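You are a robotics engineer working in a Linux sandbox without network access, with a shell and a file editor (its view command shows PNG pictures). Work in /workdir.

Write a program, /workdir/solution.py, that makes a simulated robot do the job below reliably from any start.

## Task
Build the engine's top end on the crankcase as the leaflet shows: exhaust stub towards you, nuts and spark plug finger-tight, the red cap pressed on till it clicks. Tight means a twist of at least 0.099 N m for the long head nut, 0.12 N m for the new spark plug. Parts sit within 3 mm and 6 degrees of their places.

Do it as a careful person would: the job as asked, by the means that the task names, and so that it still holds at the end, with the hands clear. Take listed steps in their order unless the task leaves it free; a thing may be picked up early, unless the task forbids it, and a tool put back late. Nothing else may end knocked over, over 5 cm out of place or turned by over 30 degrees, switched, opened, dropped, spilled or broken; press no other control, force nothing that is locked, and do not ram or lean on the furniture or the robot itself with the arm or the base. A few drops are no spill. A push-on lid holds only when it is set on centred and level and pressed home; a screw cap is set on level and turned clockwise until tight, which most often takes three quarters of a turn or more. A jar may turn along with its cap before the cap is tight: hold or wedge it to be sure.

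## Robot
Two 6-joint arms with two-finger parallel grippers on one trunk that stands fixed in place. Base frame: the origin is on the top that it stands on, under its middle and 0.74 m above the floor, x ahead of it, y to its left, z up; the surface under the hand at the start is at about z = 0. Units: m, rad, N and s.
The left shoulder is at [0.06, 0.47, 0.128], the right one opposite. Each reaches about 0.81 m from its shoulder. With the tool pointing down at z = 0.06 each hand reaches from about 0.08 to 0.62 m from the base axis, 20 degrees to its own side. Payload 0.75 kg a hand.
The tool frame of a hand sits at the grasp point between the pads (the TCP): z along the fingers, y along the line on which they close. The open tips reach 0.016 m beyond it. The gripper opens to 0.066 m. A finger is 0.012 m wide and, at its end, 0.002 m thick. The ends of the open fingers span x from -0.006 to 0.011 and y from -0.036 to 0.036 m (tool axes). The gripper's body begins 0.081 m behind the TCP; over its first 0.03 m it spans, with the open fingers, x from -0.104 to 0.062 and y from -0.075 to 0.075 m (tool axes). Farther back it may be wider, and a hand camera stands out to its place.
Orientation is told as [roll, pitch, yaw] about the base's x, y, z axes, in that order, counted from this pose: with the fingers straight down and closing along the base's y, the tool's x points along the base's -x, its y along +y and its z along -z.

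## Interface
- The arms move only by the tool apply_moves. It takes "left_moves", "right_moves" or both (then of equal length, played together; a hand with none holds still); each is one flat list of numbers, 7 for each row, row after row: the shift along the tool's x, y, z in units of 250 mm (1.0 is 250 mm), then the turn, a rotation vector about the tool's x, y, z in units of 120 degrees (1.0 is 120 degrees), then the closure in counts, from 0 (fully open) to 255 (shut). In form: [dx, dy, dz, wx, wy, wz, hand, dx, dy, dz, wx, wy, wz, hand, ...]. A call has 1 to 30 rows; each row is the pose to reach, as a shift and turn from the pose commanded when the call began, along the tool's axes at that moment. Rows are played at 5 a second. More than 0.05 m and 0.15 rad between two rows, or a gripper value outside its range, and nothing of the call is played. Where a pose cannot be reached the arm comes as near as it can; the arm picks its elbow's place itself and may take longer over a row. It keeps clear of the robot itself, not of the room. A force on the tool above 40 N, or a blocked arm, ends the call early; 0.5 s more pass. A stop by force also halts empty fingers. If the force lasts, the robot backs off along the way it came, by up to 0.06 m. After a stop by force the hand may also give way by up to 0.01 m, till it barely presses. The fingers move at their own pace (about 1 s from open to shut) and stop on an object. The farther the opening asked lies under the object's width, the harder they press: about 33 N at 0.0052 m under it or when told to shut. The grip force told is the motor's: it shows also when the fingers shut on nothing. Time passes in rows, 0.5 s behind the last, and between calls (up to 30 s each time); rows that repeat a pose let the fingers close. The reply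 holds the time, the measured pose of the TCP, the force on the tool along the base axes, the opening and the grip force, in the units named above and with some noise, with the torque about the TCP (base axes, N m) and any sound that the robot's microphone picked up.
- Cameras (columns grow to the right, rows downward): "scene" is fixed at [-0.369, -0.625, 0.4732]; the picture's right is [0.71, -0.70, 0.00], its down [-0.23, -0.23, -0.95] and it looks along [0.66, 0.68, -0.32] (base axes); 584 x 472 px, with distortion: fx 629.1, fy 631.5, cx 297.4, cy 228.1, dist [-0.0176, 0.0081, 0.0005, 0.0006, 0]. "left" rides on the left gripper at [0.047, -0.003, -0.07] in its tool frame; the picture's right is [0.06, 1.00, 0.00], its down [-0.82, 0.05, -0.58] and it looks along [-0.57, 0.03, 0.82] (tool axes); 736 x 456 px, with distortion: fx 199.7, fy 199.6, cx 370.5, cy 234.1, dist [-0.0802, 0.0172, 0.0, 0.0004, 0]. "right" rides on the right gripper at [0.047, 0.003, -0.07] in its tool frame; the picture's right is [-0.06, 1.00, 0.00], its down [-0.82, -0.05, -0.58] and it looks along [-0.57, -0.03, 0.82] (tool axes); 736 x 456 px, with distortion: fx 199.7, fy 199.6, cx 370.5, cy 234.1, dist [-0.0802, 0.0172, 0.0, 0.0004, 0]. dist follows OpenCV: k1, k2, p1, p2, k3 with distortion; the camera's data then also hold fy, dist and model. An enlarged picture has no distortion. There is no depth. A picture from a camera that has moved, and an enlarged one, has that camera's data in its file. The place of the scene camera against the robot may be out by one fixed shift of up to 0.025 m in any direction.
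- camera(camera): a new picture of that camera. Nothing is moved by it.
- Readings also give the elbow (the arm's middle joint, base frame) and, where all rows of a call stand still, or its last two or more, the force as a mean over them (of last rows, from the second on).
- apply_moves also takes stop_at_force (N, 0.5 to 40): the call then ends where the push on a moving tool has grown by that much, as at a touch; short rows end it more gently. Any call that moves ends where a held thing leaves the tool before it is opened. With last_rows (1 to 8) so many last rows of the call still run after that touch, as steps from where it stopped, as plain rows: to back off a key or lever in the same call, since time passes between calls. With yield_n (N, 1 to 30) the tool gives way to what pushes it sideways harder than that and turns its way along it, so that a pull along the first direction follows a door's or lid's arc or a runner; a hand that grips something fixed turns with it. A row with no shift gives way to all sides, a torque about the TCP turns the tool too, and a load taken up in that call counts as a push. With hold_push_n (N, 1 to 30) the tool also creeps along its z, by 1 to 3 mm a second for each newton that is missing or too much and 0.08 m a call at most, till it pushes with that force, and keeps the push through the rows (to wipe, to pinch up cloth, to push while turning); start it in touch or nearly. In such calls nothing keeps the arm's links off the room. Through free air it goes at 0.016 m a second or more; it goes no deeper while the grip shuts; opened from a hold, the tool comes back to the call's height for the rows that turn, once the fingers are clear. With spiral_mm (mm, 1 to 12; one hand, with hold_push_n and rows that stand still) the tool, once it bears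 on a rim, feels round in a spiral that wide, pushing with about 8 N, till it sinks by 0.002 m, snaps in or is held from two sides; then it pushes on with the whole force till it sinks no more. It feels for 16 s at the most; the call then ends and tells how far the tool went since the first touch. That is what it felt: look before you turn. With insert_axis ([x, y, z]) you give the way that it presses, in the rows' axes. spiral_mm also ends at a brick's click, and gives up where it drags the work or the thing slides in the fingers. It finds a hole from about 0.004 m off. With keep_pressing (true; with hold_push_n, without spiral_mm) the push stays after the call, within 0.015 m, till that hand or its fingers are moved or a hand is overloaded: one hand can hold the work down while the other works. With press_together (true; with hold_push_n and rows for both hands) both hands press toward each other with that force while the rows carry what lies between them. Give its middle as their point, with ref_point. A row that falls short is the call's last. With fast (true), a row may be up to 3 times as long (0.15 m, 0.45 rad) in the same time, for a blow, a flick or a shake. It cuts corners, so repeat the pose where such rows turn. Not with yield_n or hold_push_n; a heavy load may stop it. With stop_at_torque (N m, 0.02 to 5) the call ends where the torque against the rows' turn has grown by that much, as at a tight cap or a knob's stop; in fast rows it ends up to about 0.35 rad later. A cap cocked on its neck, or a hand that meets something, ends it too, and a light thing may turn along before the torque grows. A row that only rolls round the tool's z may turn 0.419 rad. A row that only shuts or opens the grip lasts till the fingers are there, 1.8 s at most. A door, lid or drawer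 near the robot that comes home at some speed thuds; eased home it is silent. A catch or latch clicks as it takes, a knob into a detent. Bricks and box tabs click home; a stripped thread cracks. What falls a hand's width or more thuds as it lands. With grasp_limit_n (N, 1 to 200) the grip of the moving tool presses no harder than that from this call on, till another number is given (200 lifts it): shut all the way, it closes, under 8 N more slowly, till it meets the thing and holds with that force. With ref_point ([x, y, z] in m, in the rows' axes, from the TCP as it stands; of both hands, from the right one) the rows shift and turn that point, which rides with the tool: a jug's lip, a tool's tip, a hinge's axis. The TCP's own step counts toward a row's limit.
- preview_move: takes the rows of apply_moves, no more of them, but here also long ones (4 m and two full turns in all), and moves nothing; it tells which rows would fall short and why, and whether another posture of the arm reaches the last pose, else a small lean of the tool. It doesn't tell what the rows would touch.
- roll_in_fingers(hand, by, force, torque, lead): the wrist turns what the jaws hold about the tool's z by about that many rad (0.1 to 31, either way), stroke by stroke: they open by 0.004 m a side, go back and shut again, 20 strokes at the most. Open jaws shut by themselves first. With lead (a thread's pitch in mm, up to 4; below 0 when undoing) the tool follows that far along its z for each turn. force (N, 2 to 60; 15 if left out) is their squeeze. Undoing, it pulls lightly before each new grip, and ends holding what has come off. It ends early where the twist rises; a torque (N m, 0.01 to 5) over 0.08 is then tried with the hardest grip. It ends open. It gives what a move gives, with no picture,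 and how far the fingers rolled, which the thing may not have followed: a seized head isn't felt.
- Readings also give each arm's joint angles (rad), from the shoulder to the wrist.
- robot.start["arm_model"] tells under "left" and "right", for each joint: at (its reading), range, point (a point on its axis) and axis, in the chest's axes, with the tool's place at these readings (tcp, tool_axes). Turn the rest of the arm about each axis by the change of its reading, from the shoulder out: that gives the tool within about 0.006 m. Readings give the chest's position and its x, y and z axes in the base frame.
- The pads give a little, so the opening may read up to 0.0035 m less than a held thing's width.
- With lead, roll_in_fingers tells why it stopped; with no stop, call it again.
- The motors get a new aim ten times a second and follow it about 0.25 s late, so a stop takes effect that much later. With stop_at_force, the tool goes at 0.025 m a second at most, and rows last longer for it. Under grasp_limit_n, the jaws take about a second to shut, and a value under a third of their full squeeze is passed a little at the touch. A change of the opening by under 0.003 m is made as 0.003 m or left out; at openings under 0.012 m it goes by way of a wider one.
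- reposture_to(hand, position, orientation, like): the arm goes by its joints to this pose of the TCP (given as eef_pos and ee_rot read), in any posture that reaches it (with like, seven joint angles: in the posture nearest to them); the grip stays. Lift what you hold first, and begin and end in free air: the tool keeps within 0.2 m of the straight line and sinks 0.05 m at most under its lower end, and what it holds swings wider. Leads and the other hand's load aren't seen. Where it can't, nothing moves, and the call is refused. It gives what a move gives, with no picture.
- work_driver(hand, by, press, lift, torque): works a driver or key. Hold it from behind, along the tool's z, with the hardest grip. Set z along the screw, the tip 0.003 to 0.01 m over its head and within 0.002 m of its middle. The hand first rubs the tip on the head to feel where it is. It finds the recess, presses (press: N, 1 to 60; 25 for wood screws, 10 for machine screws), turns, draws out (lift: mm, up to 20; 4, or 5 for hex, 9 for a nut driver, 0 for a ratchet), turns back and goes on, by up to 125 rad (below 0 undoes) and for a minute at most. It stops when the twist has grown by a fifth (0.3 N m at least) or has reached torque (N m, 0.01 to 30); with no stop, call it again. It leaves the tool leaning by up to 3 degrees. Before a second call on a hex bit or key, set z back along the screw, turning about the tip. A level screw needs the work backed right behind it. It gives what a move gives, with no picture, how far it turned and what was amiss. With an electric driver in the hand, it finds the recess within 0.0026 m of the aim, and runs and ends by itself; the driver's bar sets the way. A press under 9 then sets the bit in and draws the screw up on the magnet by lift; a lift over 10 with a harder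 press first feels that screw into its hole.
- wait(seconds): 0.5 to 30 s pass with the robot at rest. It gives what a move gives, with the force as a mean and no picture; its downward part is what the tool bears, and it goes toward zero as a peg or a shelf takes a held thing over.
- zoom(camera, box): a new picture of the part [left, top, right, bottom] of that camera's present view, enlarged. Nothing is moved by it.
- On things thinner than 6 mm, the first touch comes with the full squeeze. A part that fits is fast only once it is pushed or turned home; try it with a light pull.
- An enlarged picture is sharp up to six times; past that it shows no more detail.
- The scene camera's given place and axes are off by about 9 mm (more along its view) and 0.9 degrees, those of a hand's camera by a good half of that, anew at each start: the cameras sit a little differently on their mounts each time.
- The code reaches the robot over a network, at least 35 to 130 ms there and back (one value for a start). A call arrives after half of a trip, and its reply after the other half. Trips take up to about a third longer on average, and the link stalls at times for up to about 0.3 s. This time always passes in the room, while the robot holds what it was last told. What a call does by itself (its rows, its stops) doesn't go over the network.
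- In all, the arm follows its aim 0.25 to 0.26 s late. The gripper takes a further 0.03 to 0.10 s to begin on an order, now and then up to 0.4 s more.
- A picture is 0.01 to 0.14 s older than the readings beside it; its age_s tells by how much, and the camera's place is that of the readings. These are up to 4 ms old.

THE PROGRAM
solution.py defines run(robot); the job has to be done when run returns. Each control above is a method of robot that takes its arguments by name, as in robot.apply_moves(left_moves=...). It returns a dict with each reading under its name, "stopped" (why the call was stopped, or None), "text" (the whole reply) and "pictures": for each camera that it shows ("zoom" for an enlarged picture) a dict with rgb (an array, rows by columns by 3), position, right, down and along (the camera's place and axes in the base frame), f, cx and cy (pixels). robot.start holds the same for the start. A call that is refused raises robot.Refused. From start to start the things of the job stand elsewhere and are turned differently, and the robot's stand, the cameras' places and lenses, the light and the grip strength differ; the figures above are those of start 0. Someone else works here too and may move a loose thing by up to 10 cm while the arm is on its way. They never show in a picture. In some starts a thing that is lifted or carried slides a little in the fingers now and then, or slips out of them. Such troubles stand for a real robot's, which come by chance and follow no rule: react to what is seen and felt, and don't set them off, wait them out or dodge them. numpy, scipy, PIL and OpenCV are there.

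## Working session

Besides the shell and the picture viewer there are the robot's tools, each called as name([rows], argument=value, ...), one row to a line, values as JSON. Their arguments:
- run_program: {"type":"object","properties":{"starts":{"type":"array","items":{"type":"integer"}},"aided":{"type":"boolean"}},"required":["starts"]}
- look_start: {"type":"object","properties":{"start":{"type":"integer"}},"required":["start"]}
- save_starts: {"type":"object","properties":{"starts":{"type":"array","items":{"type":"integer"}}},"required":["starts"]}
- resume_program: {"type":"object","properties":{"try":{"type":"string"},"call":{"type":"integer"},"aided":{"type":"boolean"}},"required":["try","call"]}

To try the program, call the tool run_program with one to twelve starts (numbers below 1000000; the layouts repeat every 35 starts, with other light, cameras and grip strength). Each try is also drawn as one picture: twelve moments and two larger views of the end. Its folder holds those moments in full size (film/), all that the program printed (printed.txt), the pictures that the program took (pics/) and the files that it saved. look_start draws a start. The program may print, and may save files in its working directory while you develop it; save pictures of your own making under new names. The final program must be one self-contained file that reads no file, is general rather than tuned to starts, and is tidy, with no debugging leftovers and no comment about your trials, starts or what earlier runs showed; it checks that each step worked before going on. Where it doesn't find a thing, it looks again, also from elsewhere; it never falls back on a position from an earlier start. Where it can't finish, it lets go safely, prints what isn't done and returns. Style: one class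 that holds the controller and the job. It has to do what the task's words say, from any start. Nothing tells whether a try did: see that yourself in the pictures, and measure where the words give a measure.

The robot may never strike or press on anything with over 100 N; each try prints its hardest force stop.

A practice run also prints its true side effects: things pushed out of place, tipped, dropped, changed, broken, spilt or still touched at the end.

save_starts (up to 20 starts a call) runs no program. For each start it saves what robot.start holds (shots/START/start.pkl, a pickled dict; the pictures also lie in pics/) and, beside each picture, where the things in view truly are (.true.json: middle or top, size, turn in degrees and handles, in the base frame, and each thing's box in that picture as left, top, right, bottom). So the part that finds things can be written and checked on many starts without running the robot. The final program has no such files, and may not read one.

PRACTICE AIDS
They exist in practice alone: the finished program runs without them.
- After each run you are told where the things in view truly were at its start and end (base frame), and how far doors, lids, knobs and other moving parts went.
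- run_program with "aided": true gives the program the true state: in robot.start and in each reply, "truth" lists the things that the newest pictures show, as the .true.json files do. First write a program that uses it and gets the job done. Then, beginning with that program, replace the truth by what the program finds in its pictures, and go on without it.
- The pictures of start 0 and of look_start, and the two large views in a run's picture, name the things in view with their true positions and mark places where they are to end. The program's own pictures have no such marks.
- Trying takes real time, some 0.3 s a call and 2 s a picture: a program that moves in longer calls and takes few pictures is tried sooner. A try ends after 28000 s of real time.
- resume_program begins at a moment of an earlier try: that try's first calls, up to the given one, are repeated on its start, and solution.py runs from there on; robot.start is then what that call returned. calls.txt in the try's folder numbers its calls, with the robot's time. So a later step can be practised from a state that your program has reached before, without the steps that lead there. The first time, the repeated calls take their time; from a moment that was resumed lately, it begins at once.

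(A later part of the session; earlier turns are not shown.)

run_program(starts=[602,605,609,611,614,617,620,624,626,628])

```text
start 602: the program ran to its end; ended at 2170 s after 1411 calls; force stops 2, the hardest at 40 N; side effects: none; picture: runs/056_start602/film.png
truly, at the start (base frame, m): grey base gasket middle [0.269, 0.378, 0.016], turned -72.0 degrees; copper head gasket middle [0.383, 0.326, 0.016], turned -109.0 degrees; black cylinder barrel middle [0.332, 0.194, 0.035], turned -19.0 degrees; finned cylinder head middle [0.085, 0.183, 0.015], turned -136.0 degrees; hollow dowel middle [0.143, 0.044, 0.007], turned -40.0 degrees; thick washer middle [0.258, -0.112, 0.021], turned -90.0 degrees; hollow dowel middle [0.421, -0.111, 0.007], turned 91.0 degrees; thick washer middle [0.258, -0.156, 0.021], turned -90.0 degrees; thick washer middle [0.258, -0.2, 0.021], turned -90.0 degrees; hollow dowel middle [0.448, -0.165, 0.007], turned 97.0 degrees; thick washer middle [0.258, -0.244, 0.021], turned -90.0 degrees; long head nut middle [0.318, -0.274, 0.007], turned -77.0 degrees; long head nut middle [0.143, -0.007, 0.007], turned -158.0 degrees; long head nut middle [0.184, 0.133, 0.007], turned -168.0 degrees; long head nut middle [0.319, -0.332, 0.007], turned 61.0 degrees; new spark plug middle [0.37, 0.057, 0.01], turned 87.0 degrees
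truly, at the end (base frame, m): grey base gasket middle [0.246, 0.02, 0.069], turned 0.0 degrees; copper head gasket middle [0.246, 0.02, 0.14], turned 0.0 degrees; black cylinder barrel middle [0.23, 0.02, 0.104], turned -90.0 degrees; finned cylinder head middle [0.245, 0.02, 0.156], turned 90.0 degrees; thick washer middle [0.273, 0.048, 0.16], turned -23.0 degrees; thick washer middle [0.273, -0.008, 0.16], turned -70.0 degrees; thick washer middle [0.217, -0.008, 0.16], turned -22.0 degrees; thick washer middle [0.217, 0.048, 0.16], turned -137.0 degrees; long head nut middle [0.217, 0.048, 0.174], turned -78.0 degrees; long head nut middle [0.217, -0.008, 0.174], turned -28.0 degrees; long head nut middle [0.273, 0.048, 0.174], turned -145.0 degrees; long head nut middle [0.273, -0.008, 0.174], turned -81.0 degrees; new spark plug middle [0.245, 0.02, 0.193], turned 87.0 degrees; red plug cap middle [0.245, 0.02, 0.223], turned -86.0 degrees; flange nut middle [0.245, -0.62, 0.093], turned -90.0 degrees; blue shoe spring middle [0.248, -0.593, 0.059], turned 175.0 degrees
Trying again: the dowel is no longer where it was.
The top end is built. Twists at the wrist in N m: nut 0.23, nut 0.28, nut 0.22, nut 0.29, plug 0.25.

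start 605: the program ran to its end; ended at 2264 s after 1432 calls; force stops 2, the hardest at 40 N; side effects: none; picture: runs/056_start605/film.png
truly, at the start (base frame, m): grey base gasket middle [0.266, 0.29, 0.016], turned -86.0 degrees; copper head gasket middle [0.411, 0.33, 0.016], turned -75.0 degrees; black cylinder barrel middle [0.418, 0.157, 0.035], turned -75.0 degrees; finned cylinder head middle [0.165, -0.025, 0.015], turned -110.0 degrees; hollow dowel middle [0.19, 0.24, 0.007], turned -39.0 degrees; thick washer middle [0.308, -0.112, 0.021], turned -90.0 degrees; hollow dowel middle [0.395, -0.231, 0.016], turned 89.0 degrees; thick washer middle [0.308, -0.156, 0.021], turned -90.0 degrees; hollow dowel middle [0.447, -0.225, 0.007], turned 26.0 degrees; thick washer middle [0.308, -0.2, 0.021], turned -90.0 degrees; hollow dowel middle [0.063, -0.052, 0.007], turned 163.0 degrees; thick washer middle [0.308, -0.244, 0.021], turned -90.0 degrees; long head nut middle [0.432, -0.098, 0.016], turned 3.0 degrees; long head nut middle [0.422, 0.052, 0.007], turned -121.0 degrees; long head nut middle [0.363, 0.022, 0.007], turned -16.0 degrees; long head nut middle [0.471, -0.032, 0.007], turned -20.0 degrees
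truly, at the end (base frame, m): grey base gasket middle [0.294, 0.02, 0.069], turned 0.0 degrees; copper head gasket middle [0.295, 0.02, 0.14], turned 0.0 degrees; black cylinder barrel middle [0.28, 0.02, 0.104], turned -90.0 degrees; finned cylinder head middle [0.295, 0.019, 0.156], turned -90.0 degrees; thick washer middle [0.267, 0.048, 0.16], turned -157.0 degrees; thick washer middle [0.323, 0.049, 0.16], turned -180.0 degrees; hollow dowel middle [0.323, -0.008, 0.068], turned -66.0 degrees; thick washer middle [0.323, -0.008, 0.16], turned 110.0 degrees; long head nut middle [0.323, -0.008, 0.174], turned -3.0 degrees; long head nut middle [0.267, 0.048, 0.174], turned -98.0 degrees; long head nut middle [0.323, 0.048, 0.174], turned -134.0 degrees; long head nut middle [0.267, -0.008, 0.174], turned -82.0 degrees; new spark plug middle [0.295, 0.019, 0.193], turned -31.0 degrees; red plug cap middle [0.295, 0.019, 0.223], turned -87.0 degrees; flange nut middle [0.295, -0.62, 0.093], turned -90.0 degrees; blue shoe spring middle [0.298, -0.593, 0.059], turned 175.0 degrees
Trying again: the dowel is no longer where it was.
The top end is built. Twists at the wrist in N m: nut 0.26, nut 0.22, nut 0.27, nut 0.22, plug 0.28.

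start 609: the program ran to its end; ended at 2172 s after 1413 calls; force stops 2, the hardest at 40 N; side effects: none; picture: runs/056_start609/film.png
truly, at the start (base frame, m): grey base gasket middle [0.129, 0.285, 0.016], turned -94.0 degrees; copper head gasket middle [0.414, 0.33, 0.016], turned -85.0 degrees; black cylinder barrel middle [0.355, 0.189, 0.035], turned 128.0 degrees; finned cylinder head middle [0.352, 0.054, 0.015], turned -71.0 degrees; thick washer middle [0.258, -0.112, 0.021], turned -90.0 degrees; hollow dowel middle [0.256, 0.187, 0.007], turned 44.0 degrees; thick washer middle [0.258, -0.156, 0.021], turned -90.0 degrees; hollow dowel middle [0.18, 0.086, 0.005], turned 72.0 degrees; thick washer middle [0.258, -0.2, 0.021], turned -90.0 degrees; hollow dowel middle [0.137, -0.176, 0.007], turned -65.0 degrees; thick washer middle [0.258, -0.244, 0.021], turned -90.0 degrees; long head nut middle [0.26, -0.341, 0.007], turned 94.0 degrees; long head nut middle [0.147, 0.053, 0.007], turned 131.0 degrees; long head nut middle [0.361, -0.326, 0.007], turned -89.0 degrees; long head nut middle [0.108, -0.318, 0.007], turned 64.0 degrees; new spark plug middle [0.2, -0.303, 0.01], turned -105.0 degrees
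truly, at the end (base frame, m): grey base gasket middle [0.245, 0.02, 0.069], turned -1.0 degrees; copper head gasket middle [0.244, 0.02, 0.14], turned 0.0 degrees; black cylinder barrel middle [0.23, 0.02, 0.104], turned -90.0 degrees; finned cylinder head middle [0.244, 0.02, 0.156], turned 90.0 degrees; thick washer middle [0.273, 0.048, 0.16], turned -158.0 degrees; hollow dowel middle [0.217, 0.048, 0.139], turned -107.0 degrees; thick washer middle [0.273, -0.008, 0.16], turned 66.0 degrees; hollow dowel middle [0.273, -0.008, 0.139], turned -163.0 degrees; thick washer middle [0.217, 0.048, 0.16], turned -112.0 degrees; long head nut middle [0.273, -0.008, 0.174], turned -34.0 degrees; long head nut middle [0.217, -0.008, 0.174], turned 157.0 degrees; long head nut middle [0.273, 0.048, 0.174], turned 137.0 degrees; long head nut middle [0.217, 0.048, 0.174], turned 162.0 degrees; new spark plug middle [0.244, 0.02, 0.193], turned 108.0 degrees; red plug cap middle [0.244, 0.02, 0.223], turned -158.0 degrees; flange nut middle [0.245, -0.62, 0.093], turned -90.0 degrees
The top end is built. Twists at the wrist in N m: nut 0.22, nut 0.21, nut 0.26, nut 0.24, plug 0.45.

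start 611: the program ran to its end; ended at 2236 s after 1454 calls; force stops 3, the hardest at 40 N; side effects: none; picture: runs/056_start611/film.png
truly, at the start (base frame, m): grey base gasket middle [0.111, 0.313, 0.016], turned -66.0 degrees; copper head gasket middle [0.436, 0.415, 0.016], turned -58.0 degrees; black cylinder barrel middle [0.393, 0.193, 0.035], turned -179.0 degrees; finned cylinder head middle [0.08, 0.132, 0.015], turned -30.0 degrees; hollow dowel middle [0.168, 0.061, 0.007], turned -41.0 degrees; thick washer middle [0.308, -0.062, 0.021], turned -90.0 degrees; hollow dowel middle [0.201, 0.099, 0.007], turned -69.0 degrees; thick washer middle [0.308, -0.106, 0.021], turned -90.0 degrees; hollow dowel middle [0.113, -0.104, 0.007], turned 175.0 degrees; thick washer middle [0.308, -0.15, 0.021], turned -90.0 degrees; hollow dowel middle [0.356, -0.142, 0.016], turned 108.0 degrees; thick washer middle [0.308, -0.194, 0.021], turned -90.0 degrees; long head nut middle [0.46, 0.004, 0.007], turned -40.0 degrees; long head nut middle [0.278, -0.141, 0.016], turned -172.0 degrees; long head nut middle [0.189, 0.008, 0.007], turned 106.0 degrees; long head nut middle [0.415, 0.063, 0.007], turned -78.0 degrees
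truly, at the end (base frame, m): grey base gasket middle [0.295, 0.071, 0.069], turned 180.0 degrees; copper head gasket middle [0.295, 0.07, 0.14], turned 1.0 degrees; black cylinder barrel middle [0.28, 0.07, 0.104], turned -90.0 degrees; finned cylinder head middle [0.295, 0.07, 0.156], turned -90.0 degrees; thick washer middle [0.267, 0.043, 0.16], turned -23.0 degrees; thick washer middle [0.323, 0.098, 0.16], turned -131.0 degrees; thick washer middle [0.267, 0.098, 0.16], turned -159.0 degrees; hollow dowel middle [0.323, 0.042, 0.139], turned 25.0 degrees; thick washer middle [0.323, 0.042, 0.16], turned 156.0 degrees; long head nut middle [0.267, 0.098, 0.174], turned -144.0 degrees; long head nut middle [0.323, 0.098, 0.174], turned -148.0 degrees; long head nut middle [0.267, 0.042, 0.174], turned -54.0 degrees; long head nut middle [0.323, 0.042, 0.174], turned -13.0 degrees; new spark plug middle [0.295, 0.07, 0.193], turned 69.0 degrees; red plug cap middle [0.295, 0.07, 0.223], turned -148.0 degrees; flange nut middle [0.295, -0.57, 0.093], turned -90.0 degrees
The top end is built. Twists at the wrist in N m: nut 0.29, nut 0.22, nut 0.31, nut 0.25, plug 0.67.

start 614: the program ran to its end; ended at 2616 s after 1599 calls; force stops 7, the hardest at 40 N; side effects: none; picture: runs/056_start614/film.png
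truly, at the start (base frame, m): grey base gasket middle [0.152, 0.294, 0.016], turned -65.0 degrees; copper head gasket middle [0.413, 0.319, 0.016], turned -79.0 degrees; black cylinder barrel middle [0.401, 0.155, 0.035], turned -14.0 degrees; finned cylinder head middle [0.131, 0.116, 0.015], turned 142.0 degrees; hollow dowel middle [0.275, 0.034, 0.015], turned 59.0 degrees; thick washer middle [0.264, -0.155, 0.021], turned -90.0 degrees; hollow dowel middle [0.484, -0.006, 0.007], turned 79.0 degrees; thick washer middle [0.264, -0.199, 0.021], turned -90.0 degrees; hollow dowel middle [0.365, -0.335, 0.007], turned -6.0 degrees; thick washer middle [0.264, -0.243, 0.021], turned -90.0 degrees; hollow dowel middle [0.318, -0.305, 0.016], turned -20.0 degrees; thick washer middle [0.264, -0.287, 0.021], turned -90.0 degrees; long head nut middle [0.562, -0.244, 0.007], turned -55.0 degrees; long head nut middle [0.25, -0.36, 0.007], turned 153.0 degrees; long head nut middle [0.226, -0.152, 0.016], turned 133.0 degrees; long head nut middle [0.14, -0.022, 0.007], turned -139.0 degrees
truly, at the end (base frame, m): grey base gasket middle [0.295, -0.03, 0.069], turned 180.0 degrees; copper head gasket middle [0.296, -0.029, 0.14], turned 179.0 degrees; black cylinder barrel middle [0.28, -0.03, 0.104], turned -90.0 degrees; finned cylinder head middle [0.295, -0.03, 0.156], turned 90.0 degrees; thick washer middle [0.323, -0.059, 0.16], turned 66.0 degrees; hollow dowel middle [0.267, -0.002, 0.139], turned 67.0 degrees; thick washer middle [0.266, -0.058, 0.16], turned 21.0 degrees; thick washer middle [0.267, -0.002, 0.16], turned -89.0 degrees; long head nut middle [0.267, -0.002, 0.174], turned -48.0 degrees; long head nut middle [0.323, -0.002, 0.174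], turned -66.0 degrees; long head nut middle [0.267, -0.058, 0.174], turned 37.0 degrees; long head nut middle [0.323, -0.058, 0.174], turned 44.0 degrees; new spark plug middle [0.295, -0.03, 0.193], turned 124.0 degrees; red plug cap middle [0.295, -0.03, 0.223], turned 75.0 degrees; new shoe middle [0.254, -0.482, 0.014], turned -90.0 degrees; flange nut middle [0.295, -0.67, 0.093], turned -90.0 degrees
Trying again: the dowel is no longer where it was.
Trying again: the left hand is blocked.
The top end is built. Twists at the wrist in N m: nut 0.20, nut 0.21, nut 0.23, nut 0.24, plug 0.25.

start 617: the program ran to its end; ended at 2141 s after 1427 calls; force stops 1, the hardest at 40 N; side effects: none; picture: runs/056_start617/film.png
truly, at the start (base frame, m): grey base gasket middle [0.131, 0.273, 0.016], turned -78.0 degrees; copper head gasket middle [0.377, 0.328, 0.016], turned -70.0 degrees; black cylinder barrel middle [0.375, 0.055, 0.035], turned 78.0 degrees; finned cylinder head middle [0.277, 0.195, 0.015], turned 6.0 degrees; hollow dowel middle [0.187, 0.138, 0.007], turned 136.0 degrees; thick washer middle [0.258, -0.112, 0.021], turned -90.0 degrees; thick washer middle [0.258, -0.156, 0.021], turned -90.0 degrees; hollow dowel middle [0.347, -0.019, 0.007], turned 41.0 degrees; thick washer middle [0.258, -0.2, 0.021], turned -90.0 degrees; hollow dowel middle [0.442, -0.027, 0.007], turned 167.0 degrees; thick washer middle [0.258, -0.244, 0.021], turned -90.0 degrees; long head nut middle [0.068, 0.05, 0.007], turned 57.0 degrees; long head nut middle [0.406, -0.059, 0.007], turned 176.0 degrees; long head nut middle [0.287, -0.333, 0.007], turned -161.0 degrees; long head nut middle [0.155, 0.049, 0.007], turned -107.0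 degrees; new spark plug middle [0.359, -0.324, 0.01], turned -135.0 degrees
truly, at the end (base frame, m): grey base gasket middle [0.245, 0.02, 0.069], turned 0.0 degrees; copper head gasket middle [0.245, 0.02, 0.14], turned -1.0 degrees; black cylinder barrel middle [0.23, 0.02, 0.104], turned -90.0 degrees; finned cylinder head middle [0.245, 0.02, 0.156], turned 90.0 degrees; hollow dowel middle [0.217, 0.048, 0.068], turned -124.0 degrees; hollow dowel middle [0.273, -0.008, 0.139], turned -168.0 degrees; long head nut middle [0.273, -0.008, 0.174], turned 115.0 degrees; long head nut middle [0.217, -0.008, 0.174], turned 19.0 degrees; long head nut middle [0.273, 0.048, 0.174], turned 76.0 degrees; long head nut middle [0.217, 0.048, 0.174], turned -17.0 degrees; new spark plug middle [0.245, 0.02, 0.193], turned -36.0 degrees; red plug cap middle [0.245, 0.02, 0.223], turned -137.0 degrees; flange nut middle [0.245, -0.62, 0.093], turned -90.0 degrees; blue shoe spring middle [0.247, -0.593, 0.059], turned 175.0 degrees; clutch bell middle [0.245, -0.62, 0.061], turned -90.0 degrees; new shoe middle [0.309, -0.432, 0.014], turned -90.0 degrees
The top end is built. Twists at the wrist in N m: nut 0.21, nut 0.25, nut 0.28, nut 0.21, plug 0.50.

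start 620: the program ran to its end; ended at 3469 s after 2458 calls; force stops 7, the hardest at 51 N; side effects: none; picture: runs/056_start620/film.png
truly, at the start (base frame, m): grey base gasket middle [0.276, 0.421, 0.016], turned -110.0 degrees; copper head gasket middle [0.392, 0.422, 0.016], turned -117.0 degrees; black cylinder barrel middle [0.386, 0.226, 0.035], turned 35.0 degrees; finned cylinder head middle [0.206, 0.296, 0.015], turned -88.0 degrees; hollow dowel middle [0.433, 0.087, 0.007], turned 137.0 degrees; thick washer middle [0.258, -0.012, 0.021], turned -90.0 degrees; hollow dowel middle [0.131, 0.009, 0.007], turned -150.0 degrees; thick washer middle [0.258, -0.056, 0.021], turned -90.0 degrees; hollow dowel middle [0.371, 0.076, 0.007], turned 85.0 degrees; thick washer middle [0.258, -0.1, 0.021], turned -90.0 degrees; thick washer middle [0.258, -0.144, 0.021], turned -90.0 degrees; long head nut middle [0.438, -0.057, 0.007], turned -73.0 degrees; long head nut middle [0.197, -0.214, 0.007], turned -62.0 degrees; long head nut middle [0.447, -0.121, 0.007], turned -165.0 degrees; long head nut middle [0.096, -0.086, 0.007], turned -129.0 degrees; new spark plug middle [0.324, 0.048, 0.01], turned -149.0 degrees
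truly, at the end (base frame, m): grey base gasket middle [0.244, 0.12, 0.069], turned 0.0 degrees; copper head gasket middle [0.246, 0.119, 0.14], turned 90.0 degrees; black cylinder barrel middle [0.23, 0.12, 0.104], turned -90.0 degrees; finned cylinder head middle [0.245, 0.121, 0.156], turned -90.0 degrees; hollow dowel middle [0.217, 0.148, 0.139], turned -158.0 degrees; hollow dowel middle [0.273, 0.092, 0.068], turned 23.0 degrees; thick washer middle [0.273, 0.148, 0.16], turned -112.0 degrees; thick washer middle [0.273, 0.092, 0.16], turned -136.0 degrees; long head nut middle [0.273, 0.092, 0.174], turned -95.0 degrees; long head nut middle [0.273, 0.148, 0.174], turned 25.0 degrees; long head nut middle [0.217, 0.148, 0.174], turned 145.0 degrees; long head nut middle [0.217, 0.092, 0.174], turned -103.0 degrees; new spark plug middle [0.245, 0.121, 0.193], turned -151.0 degrees; red plug cap middle [0.245, 0.121, 0.223], turned -177.0 degrees; flange nut middle [0.245, -0.52, 0.093], turned -90.0 degrees; blue shoe spring middle [0.247, -0.493, 0.059], turned 175.0 degrees
Trying again: the dowel does not go home.
Trying again: the dowel does not go home.
Trying again: the washer is not in its place on the engine.
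Trying again: no loose washer was found.
Trying again: no loose washer was found.
Trying again: no loose washer was found.
Trying again: no loose washer was found.
Trying again: the left hand is blocked.
The top end is built. Twists at the wrist in N m: nut 0.20, nut 0.25, nut 0.24, nut 0.24, plug 0.30.

start 624: the program ran to its end; ended at 2258 s after 1482 calls; force stops 3, the hardest at 40 N; side effects: none; picture: runs/056_start624/film.png
truly, at the start (base frame, m): grey base gasket middle [0.206, 0.263, 0.016], turned -119.0 degrees; copper head gasket middle [0.326, 0.267, 0.016], turned -80.0 degrees; black cylinder barrel middle [0.533, 0.415, 0.035], turned -156.0 degrees; finned cylinder head middle [0.104, 0.047, 0.015], turned -92.0 degrees; hollow dowel middle [0.207, -0.122, 0.007], turned -133.0 degrees; thick washer middle [0.308, -0.062, 0.021], turned -90.0 degrees; hollow dowel middle [0.447, 0.172, 0.007], turned -175.0 degrees; thick washer middle [0.308, -0.106, 0.021], turned -90.0 degrees; hollow dowel middle [0.346, -0.116, 0.016], turned 53.0 degrees; thick washer middle [0.308, -0.15, 0.021], turned -90.0 degrees; hollow dowel middle [0.15, -0.18, 0.007], turned 155.0 degrees; thick washer middle [0.308, -0.194, 0.021], turned -90.0 degrees; long head nut middle [0.45, -0.17, 0.011], turned 4.0 degrees; long head nut middle [0.388, 0.049, 0.007], turned 134.0 degrees; long head nut middle [0.444, 0.044, 0.007], turned 98.0 degrees; long head nut middle [0.198, 0.0, 0.007], turned -75.0 degrees
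truly, at the end (base frame, m): grey base gasket middle [0.295, 0.07, 0.069], turned 0.0 degrees; black cylinder barrel middle [0.28, 0.07, 0.104], turned -90.0 degrees; finned cylinder head middle [0.294, 0.07, 0.156], turned -90.0 degrees; thick washer middle [0.267, 0.042, 0.16], turned -24.0 degrees; hollow dowel middle [0.323, 0.042, 0.068], turned 54.0 degrees; thick washer middle [0.322, 0.042, 0.16], turned -4.0 degrees; long head nut middle [0.267, 0.042, 0.174], turned -155.0 degrees; long head nut middle [0.267, 0.098, 0.174], turned 153.0 degrees; long head nut middle [0.323, 0.042, 0.174], turned 169.0 degrees; long head nut middle [0.323, 0.098, 0.174], turned -51.0 degrees; new spark plug middle [0.294, 0.07, 0.193], turned 102.0 degrees; red plug cap middle [0.294, 0.07, 0.223], turned -137.0 degrees; flange nut middle [0.295, -0.57, 0.093], turned -90.0 degrees; blue shoe spring middle [0.297, -0.543, 0.059], turned 175.0 degrees; clutch bell middle [0.295, -0.57, 0.061], turned -90.0 degrees; burnt shoe middle [0.276, -0.568, 0.049], turned 90.0 degrees
Trying again: the nut is no longer where it was.
The top end is built. Twists at the wrist in N m: nut 0.17, nut 0.21, nut 0.29, nut 0.24, plug 0.25.

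start 626: the program ran to its end; ended at 2511 s after 1609 calls; force stops 5, the hardest at 40 N; side effects: none; picture: runs/056_start626/film.png
truly, at the start (base frame, m): grey base gasket middle [0.153, 0.296, 0.016], turned -60.0 degrees; copper head gasket middle [0.411, 0.297, 0.016], turned -88.0 degrees; black cylinder barrel middle [0.174, 0.162, 0.035], turned 0.0 degrees; finned cylinder head middle [0.424, 0.079, 0.015], turned 33.0 degrees; hollow dowel middle [0.241, -0.103, 0.015], turned 109.0 degrees; thick washer middle [0.325, -0.167, 0.021], turned -89.0 degrees; hollow dowel middle [0.14, -0.05, 0.007], turned 5.0 degrees; thick washer middle [0.326, -0.211, 0.021], turned -89.0 degrees; hollow dowel middle [0.466, -0.346, 0.007], turned -128.0 degrees; thick washer middle [0.327, -0.255, 0.021], turned -89.0 degrees; thick washer middle [0.328, -0.299, 0.021], turned -89.0 degrees; long head nut middle [0.201, -0.025, 0.007], turned 124.0 degrees; long head nut middle [0.277, -0.237, 0.016], turned 176.0 degrees; long head nut middle [0.409, -0.038, 0.007], turned 55.0 degrees; long head nut middle [0.107, -0.269, 0.007], turned 102.0 degrees; new spark plug middle [0.274, 0.082, 0.01], turned 77.0 degrees
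truly, at the end (base frame, m): grey base gasket middle [0.294, -0.031, 0.069], turned 180.0 degrees; copper head gasket middle [0.294, -0.03, 0.14], turned -180.0 degrees; black cylinder barrel middle [0.28, -0.03, 0.104], turned -90.0 degrees; finned cylinder head middle [0.294, -0.03, 0.156], turned 90.0 degrees; thick washer middle [0.267, -0.058, 0.16], turned 21.0 degrees; thick washer middle [0.323, -0.058, 0.16], turned -46.0 degrees; thick washer middle [0.323, -0.002, 0.16], turned -136.0 degrees; hollow dowel middle [0.267, -0.002, 0.068], turned 98.0 degrees; long head nut middle [0.267, -0.002, 0.174], turned 93.0 degrees; long head nut middle [0.323, -0.002, 0.174], turned -20.0 degrees; long head nut middle [0.267, -0.058, 0.174], turned -16.0 degrees; long head nut middle [0.323, -0.058, 0.174], turned 37.0 degrees; new spark plug middle [0.294, -0.03, 0.193], turned -87.0 degrees; red plug cap middle [0.294, -0.03, 0.223], turned -169.0 degrees; new shoe middle [0.255, -0.482, 0.014], turned -90.0 degrees; flange nut middle [0.295, -0.67, 0.093], turned -90.0 degrees
Trying again: the base gasket slipped out of the fingers.
Trying again: the nut slipped out of the fingers.
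The top end is built. Twists at the wrist in N m: nut 0.21, nut 0.26, nut 0.31, nut 0.23, plug 0.33.

start 628: the program ran to its end; ended at 2295 s after 1467 calls; force stops 0; side effects: none; picture: runs/056_start628/film.png
truly, at the start (base frame, m): grey base gasket middle [0.148, 0.22, 0.016], turned -67.0 degrees; copper head gasket middle [0.388, 0.331, 0.016], turned -121.0 degrees; black cylinder barrel middle [0.331, 0.193, 0.035], turned -108.0 degrees; finned cylinder head middle [0.383, 0.068, 0.015], turned -164.0 degrees; thick washer middle [0.264, -0.15, 0.021], turned -86.0 degrees; hollow dowel middle [0.317, -0.098, 0.007], turned 70.0 degrees; thick washer middle [0.266, -0.194, 0.021], turned -86.0 degrees; hollow dowel middle [0.364, -0.199, 0.016], turned -117.0 degrees; thick washer middle [0.269, -0.238, 0.021], turned -86.0 degrees; hollow dowel middle [0.344, -0.038, 0.007], turned -137.0 degrees; thick washer middle [0.272, -0.282, 0.021], turned -86.0 degrees; long head nut middle [0.128, 0.044, 0.007], turned 126.0 degrees; long head nut middle [0.027, -0.206, 0.007], turned 174.0 degrees; long head nut middle [0.112, -0.047, 0.007], turned -177.0 degrees; long head nut middle [0.08, -0.141, 0.007], turned -32.0 degrees; new spark plug middle [0.203, 0.133, 0.01], turned 104.0 degrees
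truly, at the end (base frame, m): grey base gasket middle [0.245, 0.02, 0.069], turned -180.0 degrees; copper head gasket middle [0.244, 0.02, 0.14], turned 0.0 degrees; black cylinder barrel middle [0.23, 0.02, 0.104], turned -90.0 degrees; finned cylinder head middle [0.245, 0.021, 0.156], turned 90.0 degrees; thick washer middle [0.273, 0.048, 0.16], turned -113.0 degrees; hollow dowel middle [0.273, -0.008, 0.068], turned -100.0 degrees; thick washer middle [0.217, 0.048, 0.16], turned -113.0 degrees; long head nut middle [0.217, 0.048, 0.174], turned -76.0 degrees; long head nut middle [0.273, 0.048, 0.174], turned -3.0 degrees; long head nut middle [0.217, -0.008, 0.174], turned -97.0 degrees; long head nut middle [0.273, -0.008, 0.174], turned -85.0 degrees; new spark plug middle [0.245, 0.021, 0.193], turned -28.0 degrees; red plug cap middle [0.245, 0.021, 0.223], turned -75.0 degrees; flange nut middle [0.245, -0.62, 0.093], turned -90.0 degrees; blue shoe spring middle [0.248, -0.593, 0.059], turned 175.0 degrees; clutch bell middle [0.245, -0.62, 0.061], turned -90.0 degrees
The top end is built. Twists at the wrist in N m: nut 0.21, nut 0.22, nut 0.23, nut 0.22, plug 0.24.
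```

```bash
cd /workdir && ls runs | tail -12 && cmp solution.py final.py && echo same && sed -n 1,175p final.py
```

```text
054_start509
055_start509
056_start602
056_start605
056_start609
056_start611
056_start614
056_start617
056_start620
056_start624
056_start626
056_start628
same
"""Builds the top end of a two-stroke engine on its crankcase with two arms."""
from types import SimpleNamespace as Record

import cv2
import numpy as np
import scipy.sparse.linalg
from scipy import sparse
from scipy.spatial.transform import Rotation

MM = 0.001
UP = np.array([0.0, 0.0, 1.0])
POINT_DOWN = np.diag([-1.0, 1.0, -1.0])
SIDE = {"left": 1.0, "right": -1.0}
BENCH_AREA = (-0.06, 0.68, -0.50, 0.60)
STEEL_TINT = np.array([0.21, 0.14])
WOOD_TINT = np.array([0.45, -0.23])
OTHER = {"left": "right", "right": "left"}

# The arm: link lengths, joint ranges and the slack that friction leaves in each joint.
UPPER_ARM = np.array([0.06, 0.0, 0.3])
FOREARM = 0.3
HAND = 0.2
JOINT_LOW = np.array([-3.0, -1.75, 0.42, -2.95, 0.2, -2.97])
JOINT_HIGH = np.array([3.0, 1.18, 3.0, 2.95, 2.16, 2.97])
JOINT_BAND = np.array([[-4, -2, -15, -4.5, -7, -5], [3.5, 10, 7, 3.5, 6, 6]]) * MM
JOINT_BAND_BY_OUTREACH = np.array([[0, -0.092, 0, 0, 0, 0], [0, -0.035, 0, 0, 0, 0]])
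JOINT_STIFFNESS = np.array([130, 263, 350, 68, 250, 20])
EASY_ELBOW = 0.85
STROKE = 2.8
WRIST_FRICTION = 0.08
FULL_OPENING = 0.066
TRAVEL_GAP = 0.012
FREE_AIR = 0.014
TRAVEL_FLOOR = 0.07
BRUSH = 0.002
# How far an arm may differ from its drawing: joint offsets, camera mount, sag, shift and tilt of its base.
ERROR_SPREAD = np.array([0.03] * 6 + [0.006] * 3 + [0.009] * 3 + [0.004] * 3 + [0.002] * 3 + [0.006] * 2)


def unit(v):
    v = np.asarray(v, float)
    return v / np.maximum(np.linalg.norm(v, axis=-1, keepdims=True), 1e-12)


def turn(vector):
    return cv2.Rodrigues(np.asarray(vector, float))[0]


def turn_of(matrix):
    return Rotation.from_matrix(matrix).as_rotvec()


def about_y(angle):
    c, s = np.cos(angle), np.sin(angle)
    return np.array([[c, 0, s], [0, 1.0, 0], [-s, 0, c]])


def about_z(angle):
    c, s = np.cos(angle), np.sin(angle)
    return np.array([[c, -s, 0], [s, c, 0], [0, 0, 1.0]])


def frame(position=(0, 0, 0), axes=None):
    pose = np.eye(4)
    pose[:3, 3] = position
    if axes is not None:
        pose[:3, :3] = axes
    return pose


def inverse(pose):
    return frame(-pose[:3, :3].T @ pose[:3, 3], pose[:3, :3].T)


def carry(pose, points):
    """Points given in the frame `pose`, told in the frame that `pose` is given in."""
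    return np.asarray(points) @ pose[:3, :3].T + pose[:3, 3]


def nudged(pose, step):
    """The pose shifted by step[:3] and turned about its own origin by step[3:], in outer axes."""
    return frame(pose[:3, 3] + step[:3], turn(step[3:]) @ pose[:3, :3])


def shifted(pose, shift):
    return frame(pose[:3, 3] + shift, pose[:3, :3])


def levelled(pose):
    return frame(pose[:3, 3], about_z(np.arctan2(pose[1, 0], pose[0, 0])))


def step_between(start, end):
    return np.r_[end[:3, 3] - start[:3, 3], turn_of(end[:3, :3] @ start[:3, :3].T)]


def freedom(shifts, turns, axes=np.eye(3)):
    """How far a pose may be off, as columns of steps: millimetres along the axes, degrees about them."""
    return np.kron(np.eye(2), axes) * np.r_[np.array(shifts) * MM, np.radians(turns)]


def shoulder_of(hand):
    return np.array([0.06, 0.47 * SIDE[hand], 0.128])


def linkage(hand, q):
    """The tool's pose, the elbow and the wrist at the joint angles q."""
    upper = about_z(q[0]) @ about_y(q[1])
    elbow = shoulder_of(hand) + upper @ UPPER_ARM
    fore = upper @ about_y(q[2])
    wrist = elbow + fore[:, 2] * FOREARM
    axes = fore @ about_z(q[3]) @ about_y(q[4]) @ about_z(q[5])
    return frame(wrist + axes[:, 2] * HAND, axes), elbow, wrist


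def tool_at(hand, q):
    return linkage(hand, q)[0]


def joints_at(hand, pose):
    """Joint angles for a tool pose, elbow up; beyond reach, the arm is stretched towards it."""
    w = pose[:3, 3] - pose[:3, 2] * HAND - shoulder_of(hand)
    upper, crook = np.linalg.norm(UPPER_ARM), np.arctan2(UPPER_ARM[0], UPPER_ARM[2])
    bend = np.arccos(np.clip((w @ w - upper ** 2 - FOREARM ** 2) / (2 * upper * FOREARM), -1, 1))
    heading = np.arctan2(w[1], w[0])
    lean = (np.arctan2(np.hypot(w[0], w[1]), w[2]) - crook
            - np.arctan2(FOREARM * np.sin(bend), upper + FOREARM * np.cos(bend)))
    rest = (about_z(heading) @ about_y(lean + bend + crook)).T @ pose[:3, :3]
    return np.array([heading, lean, bend + crook, np.arctan2(rest[1, 2], rest[0, 2]),
                     np.arccos(np.clip(rest[2, 2], -1, 1)), np.arctan2(rest[2, 1], -rest[2, 0])])


def project(picture, points):
    """Pixels at which points of the base frame show in a picture."""
    local = (points - picture.pose[:3, 3]) @ picture.pose[:3, :3]
    depth = np.maximum(local[..., 2], 1e-3)
    u, v = local[..., 0] / depth, local[..., 1] / depth
    if picture.dist is not None:
        k1, k2, p1, p2, _ = picture.dist
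        r2 = np.minimum(u * u + v * v, 1e3)
        radial = 1 + k1 * r2 + k2 * r2 * r2
        u, v = (u * radial + 2 * p1 * u * v + p2 * (r2 + 2 * u * u),
                v * radial + p1 * (r2 + 2 * v * v) + 2 * p2 * u * v)
    return np.stack([u * picture.fx + picture.cx, v * picture.fy + picture.cy], -1)


def sample(image, pixels, border=cv2.BORDER_CONSTANT):
    pixels = np.clip(pixels, -1e4, 1e4).astype(np.float32)
    return cv2.remap(image, pixels[..., 0], pixels[..., 1], cv2.INTER_LINEAR, borderMode=border)


def peak_offset(before, peak, after):
    """Where between three samples a parabola through them peaks."""
    return 0.5 * (before - after) / np.minimum(before - 2 * peak + after, -1e-9)


# ---- the things of the job as convex solids and visible edges, drawn in millimetres ----

BEARINGS = np.radians(np.arange(0, 360, 15))
LENGTHWISE = BEARINGS[[0, 1, 11, 12, 13, 23]]
FACE_NORMALS = np.r_[np.c_[np.cos(BEARINGS), np.sin(BEARINGS), 0 * BEARINGS], [UP, -UP]]


def polygon(corners, spacing=2.5):
    corners = np.asarray(corners, float)
    return np.concatenate([np.linspace(a, b, max(1, round(np.linalg.norm(b - a) / spacing)), endpoint=False)
                           for a, b in zip(corners, np.roll(corners, -1, 0))])


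def circle(radius, x=0, y=0):
    angles = np.linspace(0, 2 * np.pi, max(24, int(2.5 * radius)), endpoint=False)
    return np.c_[x + radius * np.cos(angles), y + radius * np.sin(angles)]


def hexagon(across_flats, turned=0, spacing=1.5):
```

View /workdir/runs/056_start620/film.png

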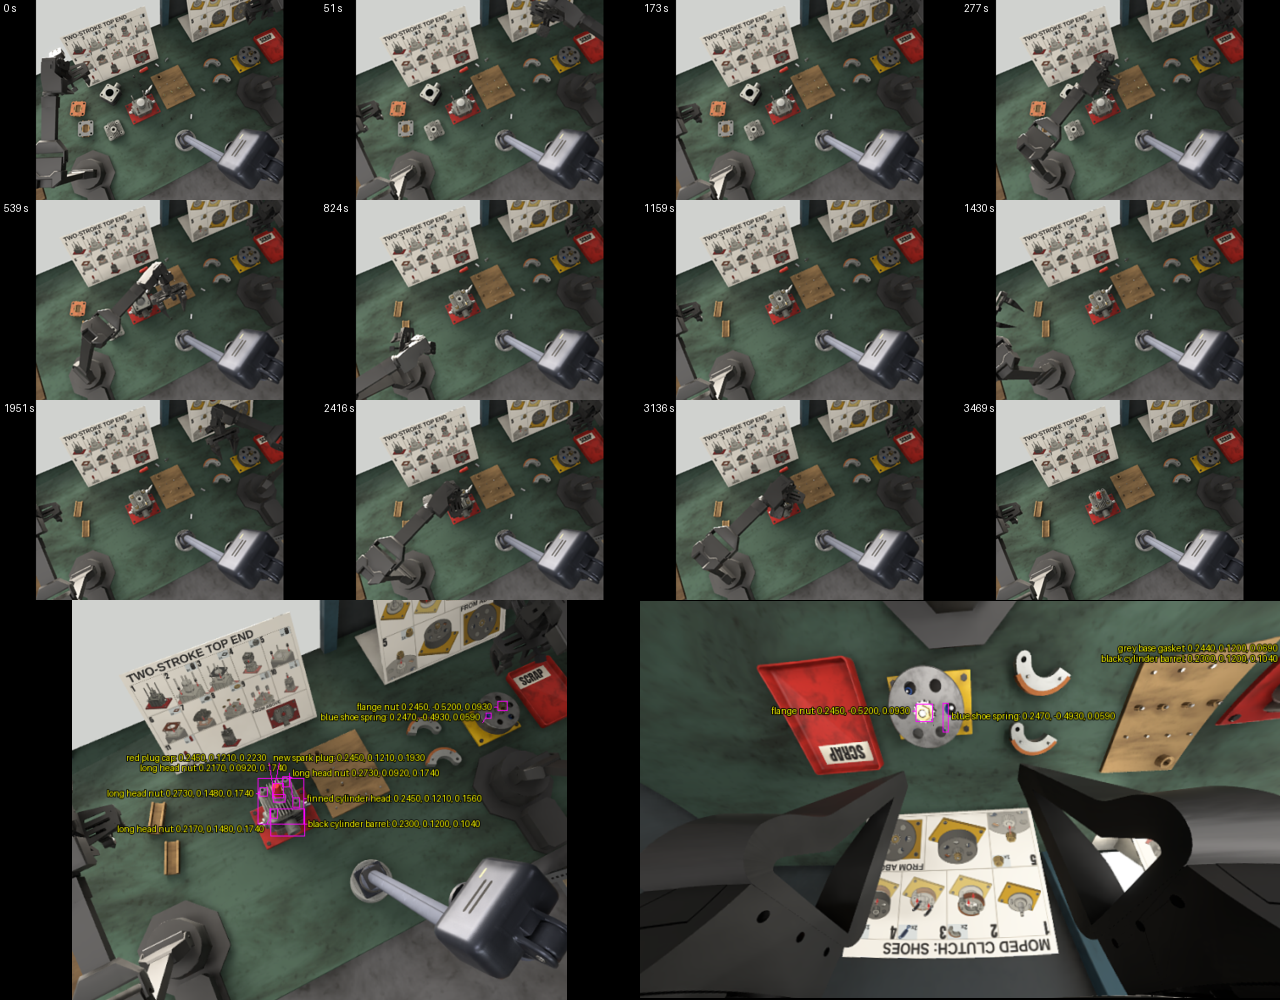

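```bash
cd /workdir && sed -n 175,330p final.py
```

```text
def hexagon(across_flats, turned=0, spacing=1.5):
    return polygon(circle(across_flats / np.sqrt(3))[turned // 15::4], spacing)


def oblong(half_x, half_y, corner=0.0, x=0, y=0):
    arcs = [np.array([np.cos(a), np.sin(a)]) * corner + [sx * (half_x - corner), sy * (half_y - corner)]
            for k, (sx, sy) in enumerate([(1, 1), (-1, 1), (-1, -1), (1, -1)])
            for a in (k + np.linspace(0, 1, 7 if corner else 1)) * np.pi / 2]
    return polygon(arcs) + [x, y]


def prism(outline, bottom, top):
    return np.concatenate([np.c_[outline, np.full(len(outline), z)] for z in (bottom, top)])


def rim(outline, z):
    """Edge points round an outline; each row is a place, a direction and a radius of rounding."""
    ahead = np.roll(outline, -1, 0)
    flat = np.zeros((len(outline), 1))
    return np.c_[(outline + ahead) / 2, flat + z, unit(ahead - outline), flat, flat]


def line(start, end, radius=0.0, spacing=2.0):
    start, end = np.array(start, float), np.array(end, float)
    count = max(2, round(np.linalg.norm(end - start) / spacing))
    places = start + (np.arange(count)[:, None] + 0.5) / count * (end - start)
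    return np.c_[places, np.tile([*unit(end - start), radius], (count, 1))]


def flanks(radius, bottom, top, x=0, y=0, spacing=1.0):
    """The two silhouette lines of an upright cylinder."""
    return np.concatenate([line([x, y, bottom], [x, y, top], r, spacing) for r in (radius, -radius)])


def hexagon_edges(across_flats, bottom, top, turned=0):
    return np.concatenate([rim(hexagon(across_flats, turned), z) for z in (bottom, top)]
                          + [line([*corner, bottom], [*corner, top], spacing=1.5) for corner in hexagon(across_flats, turned, 100)])


def shape(solids, edges=(), normals=FACE_NORMALS):
    solids = [solid * MM for solid in solids]
    points = np.concatenate(solids)
    middle = (points.min(0) + points.max(0)) / 2
    return Record(solids=solids, normals=normals, offsets=np.array([(solid @ normals.T).max(0) for solid in solids]),
                  edges=np.concatenate([np.zeros((0, 7)), *edges]) * [MM, MM, MM, 1, 1, 1, MM],
                  points=points, middle=middle, radius=np.linalg.norm(points - middle, axis=1).max(), height=points[:, 2].max())


STUDS = [(-28, 28), (28, -28), (28, 28), (-28, -28)]
DOWEL_STUDS = STUDS[:2]
PEGS = [(-28.5, y) for y in (-66, -22, 22, 66)]
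DECK, PISTON_TOP, STUD_TOP = 68.0, 117.0, 173.5


def bands(inner, bottom, top):
    """The solids of the cylinder's square section round a bore."""
    half, middle = (38 - inner) / 2, (38 + inner) / 2
    outlines = [oblong(38, half, half, 0, side * middle) for side in (-1, 1)]
    outlines += [oblong(half, 38, half, side * middle, 0) for side in (-1, 1)] + [circle(11, 0.88 * x, 0.88 * y) for x, y in STUDS]
    return [prism(outline, bottom, top) for outline in outlines]


def gasket_shape():
    return shape(bands(21, 0, 2), [rim(oblong(38, 38, 10), 2), rim(circle(21), 2)] + [rim(circle(5.2, *at), 2) for at in STUDS])


SHAPES = {
    "crankcase": shape(
        [prism(oblong(55, 77), 0, 8), prism(oblong(41, 41, 8), 8, DECK), prism(oblong(28, 48), 8, 58),
         prism(oblong(14, 58), 8, 46), prism(oblong(7, 73), 8, 40), prism(circle(20), 74, PISTON_TOP - 2.5)]
        + [prism(circle(3, *at), DECK, STUD_TOP - 1.2) for at in STUDS]
        + [prism(circle(5.5, x, y), 8, 12) for x in (-45, 45) for y in (-67, 67)],
        [rim(oblong(55, 77), 8)[::2], rim(oblong(41, 41, 8), DECK), rim(circle(20), PISTON_TOP - 2.5),
         rim(circle(17.5), PISTON_TOP)]
        + [rim(circle(5.1, *at), DECK) for at in DOWEL_STUDS]
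        + [flanks(3, DECK + 10, STUD_TOP - 15, *at, spacing=4) for at in STUDS]
        + [flanks(2.85, STUD_TOP - 14, STUD_TOP - 2, *at) for at in STUDS]
        + [rim(circle(r, *at), z) for at in STUDS for r, z in ((1.8, STUD_TOP), (2.9, STUD_TOP - 1.2))]),
    "studs": shape(
        [prism(circle(3, *at), STUD_TOP - 36, STUD_TOP - 1.2) for at in STUDS],
        [flanks(3, STUD_TOP - 36, STUD_TOP - 15, *at, spacing=2) for at in STUDS]
        + [flanks(2.85, STUD_TOP - 14, STUD_TOP - 2, *at) for at in STUDS]
        + [rim(circle(r, *at), z) for at in STUDS for r, z in ((1.8, STUD_TOP), (2.9, STUD_TOP - 1.2))]),
    "board": shape(
        [prism(oblong(102, 86), 0, 9), prism(circle(13, 76.5, 44), 9, 26)]
        + [prism(circle(6, *at), 9, 19) for at in PEGS] + [prism(circle(2.6, *at), 19, 24) for at in PEGS]
        + [prism(circle(2.6, x, y), 9, 19) for x in (-81, 21) for _, y in PEGS],
        [rim(oblong(102, 86), 9)[::3], rim(circle(13, 76.5, 44), 26), rim(circle(7.5, 76.5, 44), 25)]
        + [rim(circle(2.6, x, y), 19)[::3] for x in (-81, 21) for _, y in PEGS]),
    "leaflet": shape([np.array([(x, y, z) for z in range(0, 261, 52) for x in (z * 150 / 260 - 97, 97)
                                for y in range(-213, 214, 71)])],
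                     [rim(oblong(95, 210), 0)[::3]], normals=np.r_[FACE_NORMALS, [unit([-260, 0, 150])]]),
    "mast": shape([prism(circle(55), 0, 55), prism(circle(40), 55, 110), prism(circle(27), 110, 900)]),
    "arm base": shape([prism(circle(114), 0, 150), prism(circle(95), 150, 185)]),
    "holder": shape([prism(oblong(41, 18), 0, 6)] + [prism(oblong(41, 3, 0, 0, y), 6, 15) for y in (-15, 15)],
                    [rim(oblong(41, 3, 0, 0, y), 15) for y in (-15, 15)]),
    "base gasket": gasket_shape(),
    "head gasket": gasket_shape(),
    "barrel": shape(
        [prism(oblong(38, 38, 10), 0, 66.5), prism(oblong(41, 41, 10), 10, 60), *bands(24, 66.5, 70)]
        + [prism(oblong(16, y, 0, -55, 0), 38 - z, 38 + z) for y, z in ((12.5, 4), (9, 9), (4, 12.5))],
        [rim(oblong(38, 38, 10), 70), rim(circle(24), 70), rim(circle(20.5), 67)]
        + [rim(circle(5.1 if at in DOWEL_STUDS else 3.6, *at), 70) for at in STUDS]
        + [line([-44, 0, 38], [-70, 0, 38], r, 1.0) for r in (13.5, -13.5)]),
    "head": shape(
        [prism(oblong(42, 42, 10), 0, 12), prism(oblong(42, 15), 12, 30), prism(oblong(16, 41), 12, 17)]
        + [prism(circle(8.5, *at), 12, 18.5) for at in STUDS],
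        [rim(oblong(42, 42, 10), 12), rim(circle(15.5), 30), rim(circle(8.3), 30)]
        + [rim(circle(r, *at), 18.5) for at in STUDS for r in (3.6, 8.5)]
        + [line([17 * s, y + d, 30], [42 * s, y + d, 30], spacing=4) for s in (-1, 1)
           for y in range(-14, 15, 7) for d in (-1.1, 1.1)]),
    "dowel": shape([prism(circle(5), 0.8, 13.2)],
                   [rim(circle(5), 0.8), rim(circle(5), 13.2), rim(circle(3.4), 14), rim(circle(3.4), 0), flanks(5, 1, 13)]),
    "washer": shape([prism(circle(8), 0, 3)], [rim(circle(8), 0), rim(circle(8), 3), rim(circle(3.5), 3), flanks(8, 0, 3)]),
    "nut": shape([prism(hexagon(13), 0, 24)], [hexagon_edges(13, 0, 24), rim(circle(3.2), 0), rim(circle(3.2), 24)]),
    "plug": shape(
        [prism(circle(6.8), 0, 13.5), prism(circle(9.3), 13.5, 22), prism(hexagon(20.4, 30), 22, 30), prism(circle(5.5), 30, 61),
         prism(circle(3), 61, 68.2)],
        [flanks(6.8, 2, 13), flanks(9.3, 14, 21), rim(circle(9.3), 13.5), hexagon_edges(20.4, 22, 30, 30), flanks(5.5, 31, 61),
         rim(circle(5.5), 61), flanks(3, 61, 68), rim(circle(3), 68.2), rim(circle(2.2), 69)]),
    "cap": shape([prism(circle(10), 0, 38), np.r_[prism(circle(9.5), 38, 38), prism(circle(6.5), 50, 50)]],
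                 [flanks(9.8, 0, 38, spacing=1.5), rim(circle(10), 0), rim(circle(6.5), 50),
                  flanks(8.7, 40, 43), flanks(7.2, 46, 49)]),
}


GASKETS = ("base gasket", "head gasket")
# The large things: the height and the heights' range of the edges to seek from above, and the turns that look alike there.
LARGE = {"crankcase": (8, 0, 2), "leaflet": (0, 0, 2), "board": (9, 0, 2), "barrel": (70, 3, 4), "head": (21, 10, 2),
         "base gasket": (2, 0, 4), "head gasket": (2, 0, 4)}
# The loose things in the order in which they are sought, and how many there are.
STOCK = {"board": 1, "barrel": 1, "head": 1, "head gasket": 1, "base gasket": 1, "cap": 1, "plug": 1, "washer": 4, "nut": 4,
         "dowel": 4}
# Rings on the things that are told from others by their colour.
COLOUR_RINGS = {"base gasket": prism(circle(27), 2, 2), "head gasket": prism(circle(27), 2, 2), "washer": prism(circle(6), 3, 3),
                "dowel": prism(circle(4.2), 4, 12)}
# Where the fingers take the round things: the height on the thing, how far beyond the TCP, and the width there.
RODS = {"dowel": (10, 12, 10), "washer": (1.5, 13.5, 16), "nut": (17.5, 10, 13), "plug": (42, 10, 11), "cap": (25, 9, 20)}
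HEXAGONS = {"nut": RODS["nut"], "plug": (26.5, 11, 21)}
SLANTS = (0, -15, 15, -35, 35, -45, 45, -55, 55)
SLANTS_LYING = [sign * tilt for tilt in (35, 55, 75, 90, 105, 125, 145) for sign in (1, -1)]
# How each part goes on: its turns that are alike, the fingers' slants on it, the height at which it meets the engine,
# and how far below that it surely is on.
FITTINGS = {kind: Record(alike=alike, tilts=tilts, entry=entry * MM, enough=enough * MM) for kind, alike, tilts, entry, enough in [
    ("dowel", 24, SLANTS[:3], STUD_TOP, 4.5), ("base gasket", 4, SLANTS, STUD_TOP, 4.5),
    ("barrel", 1, (0, -10, 10, -18, 18), STUD_TOP, 4.5), ("head gasket", 4, SLANTS, STUD_TOP, 4.5),
    ("head", 2, SLANTS[:5], STUD_TOP, 4.5), ("washer", 24, SLANTS[:5], STUD_TOP, 4.5), ("nut", 12, (0, -12, 12), STUD_TOP, 3),
    ("plug", 12, SLANTS[:1], 171, 3), ("cap", 24, SLANTS, 227.5, 12)]}
# The opening and the forces with which the fingertips press a part home.
PRESSINGS = {"dowel": (6, (32, 32, 32)), "barrel": (56, (15, 28)), "head": (21, (15, 28)), "washer": (7, (6, 14)),
             "cap": (0, (22, 30, 38))}
TORQUES = {"nut": 0.099, "plug": 0.12}
# The leaflet's steps: the part, its seat in the crankcase's frame, and how far above that the fingers leave it.
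STEPS = ([("dowel", (*at, DECK - 7), 39) for at in DOWEL_STUDS] + [("base gasket", (0, 0, DECK), 59), ("barrel", (0, 0, 69.5), 0)]
         + [("dowel", (*at, 132.5), 14) for at in DOWEL_STUDS] + [("head gasket", (0, 0, 139.3), 22), ("head", (0, 0, 141.3), 0)]
         + [("washer", (*at, 159.3), 7.5) for at in STUDS] + [("nut", (*at, 162.3), 6) for at in STUDS]
```

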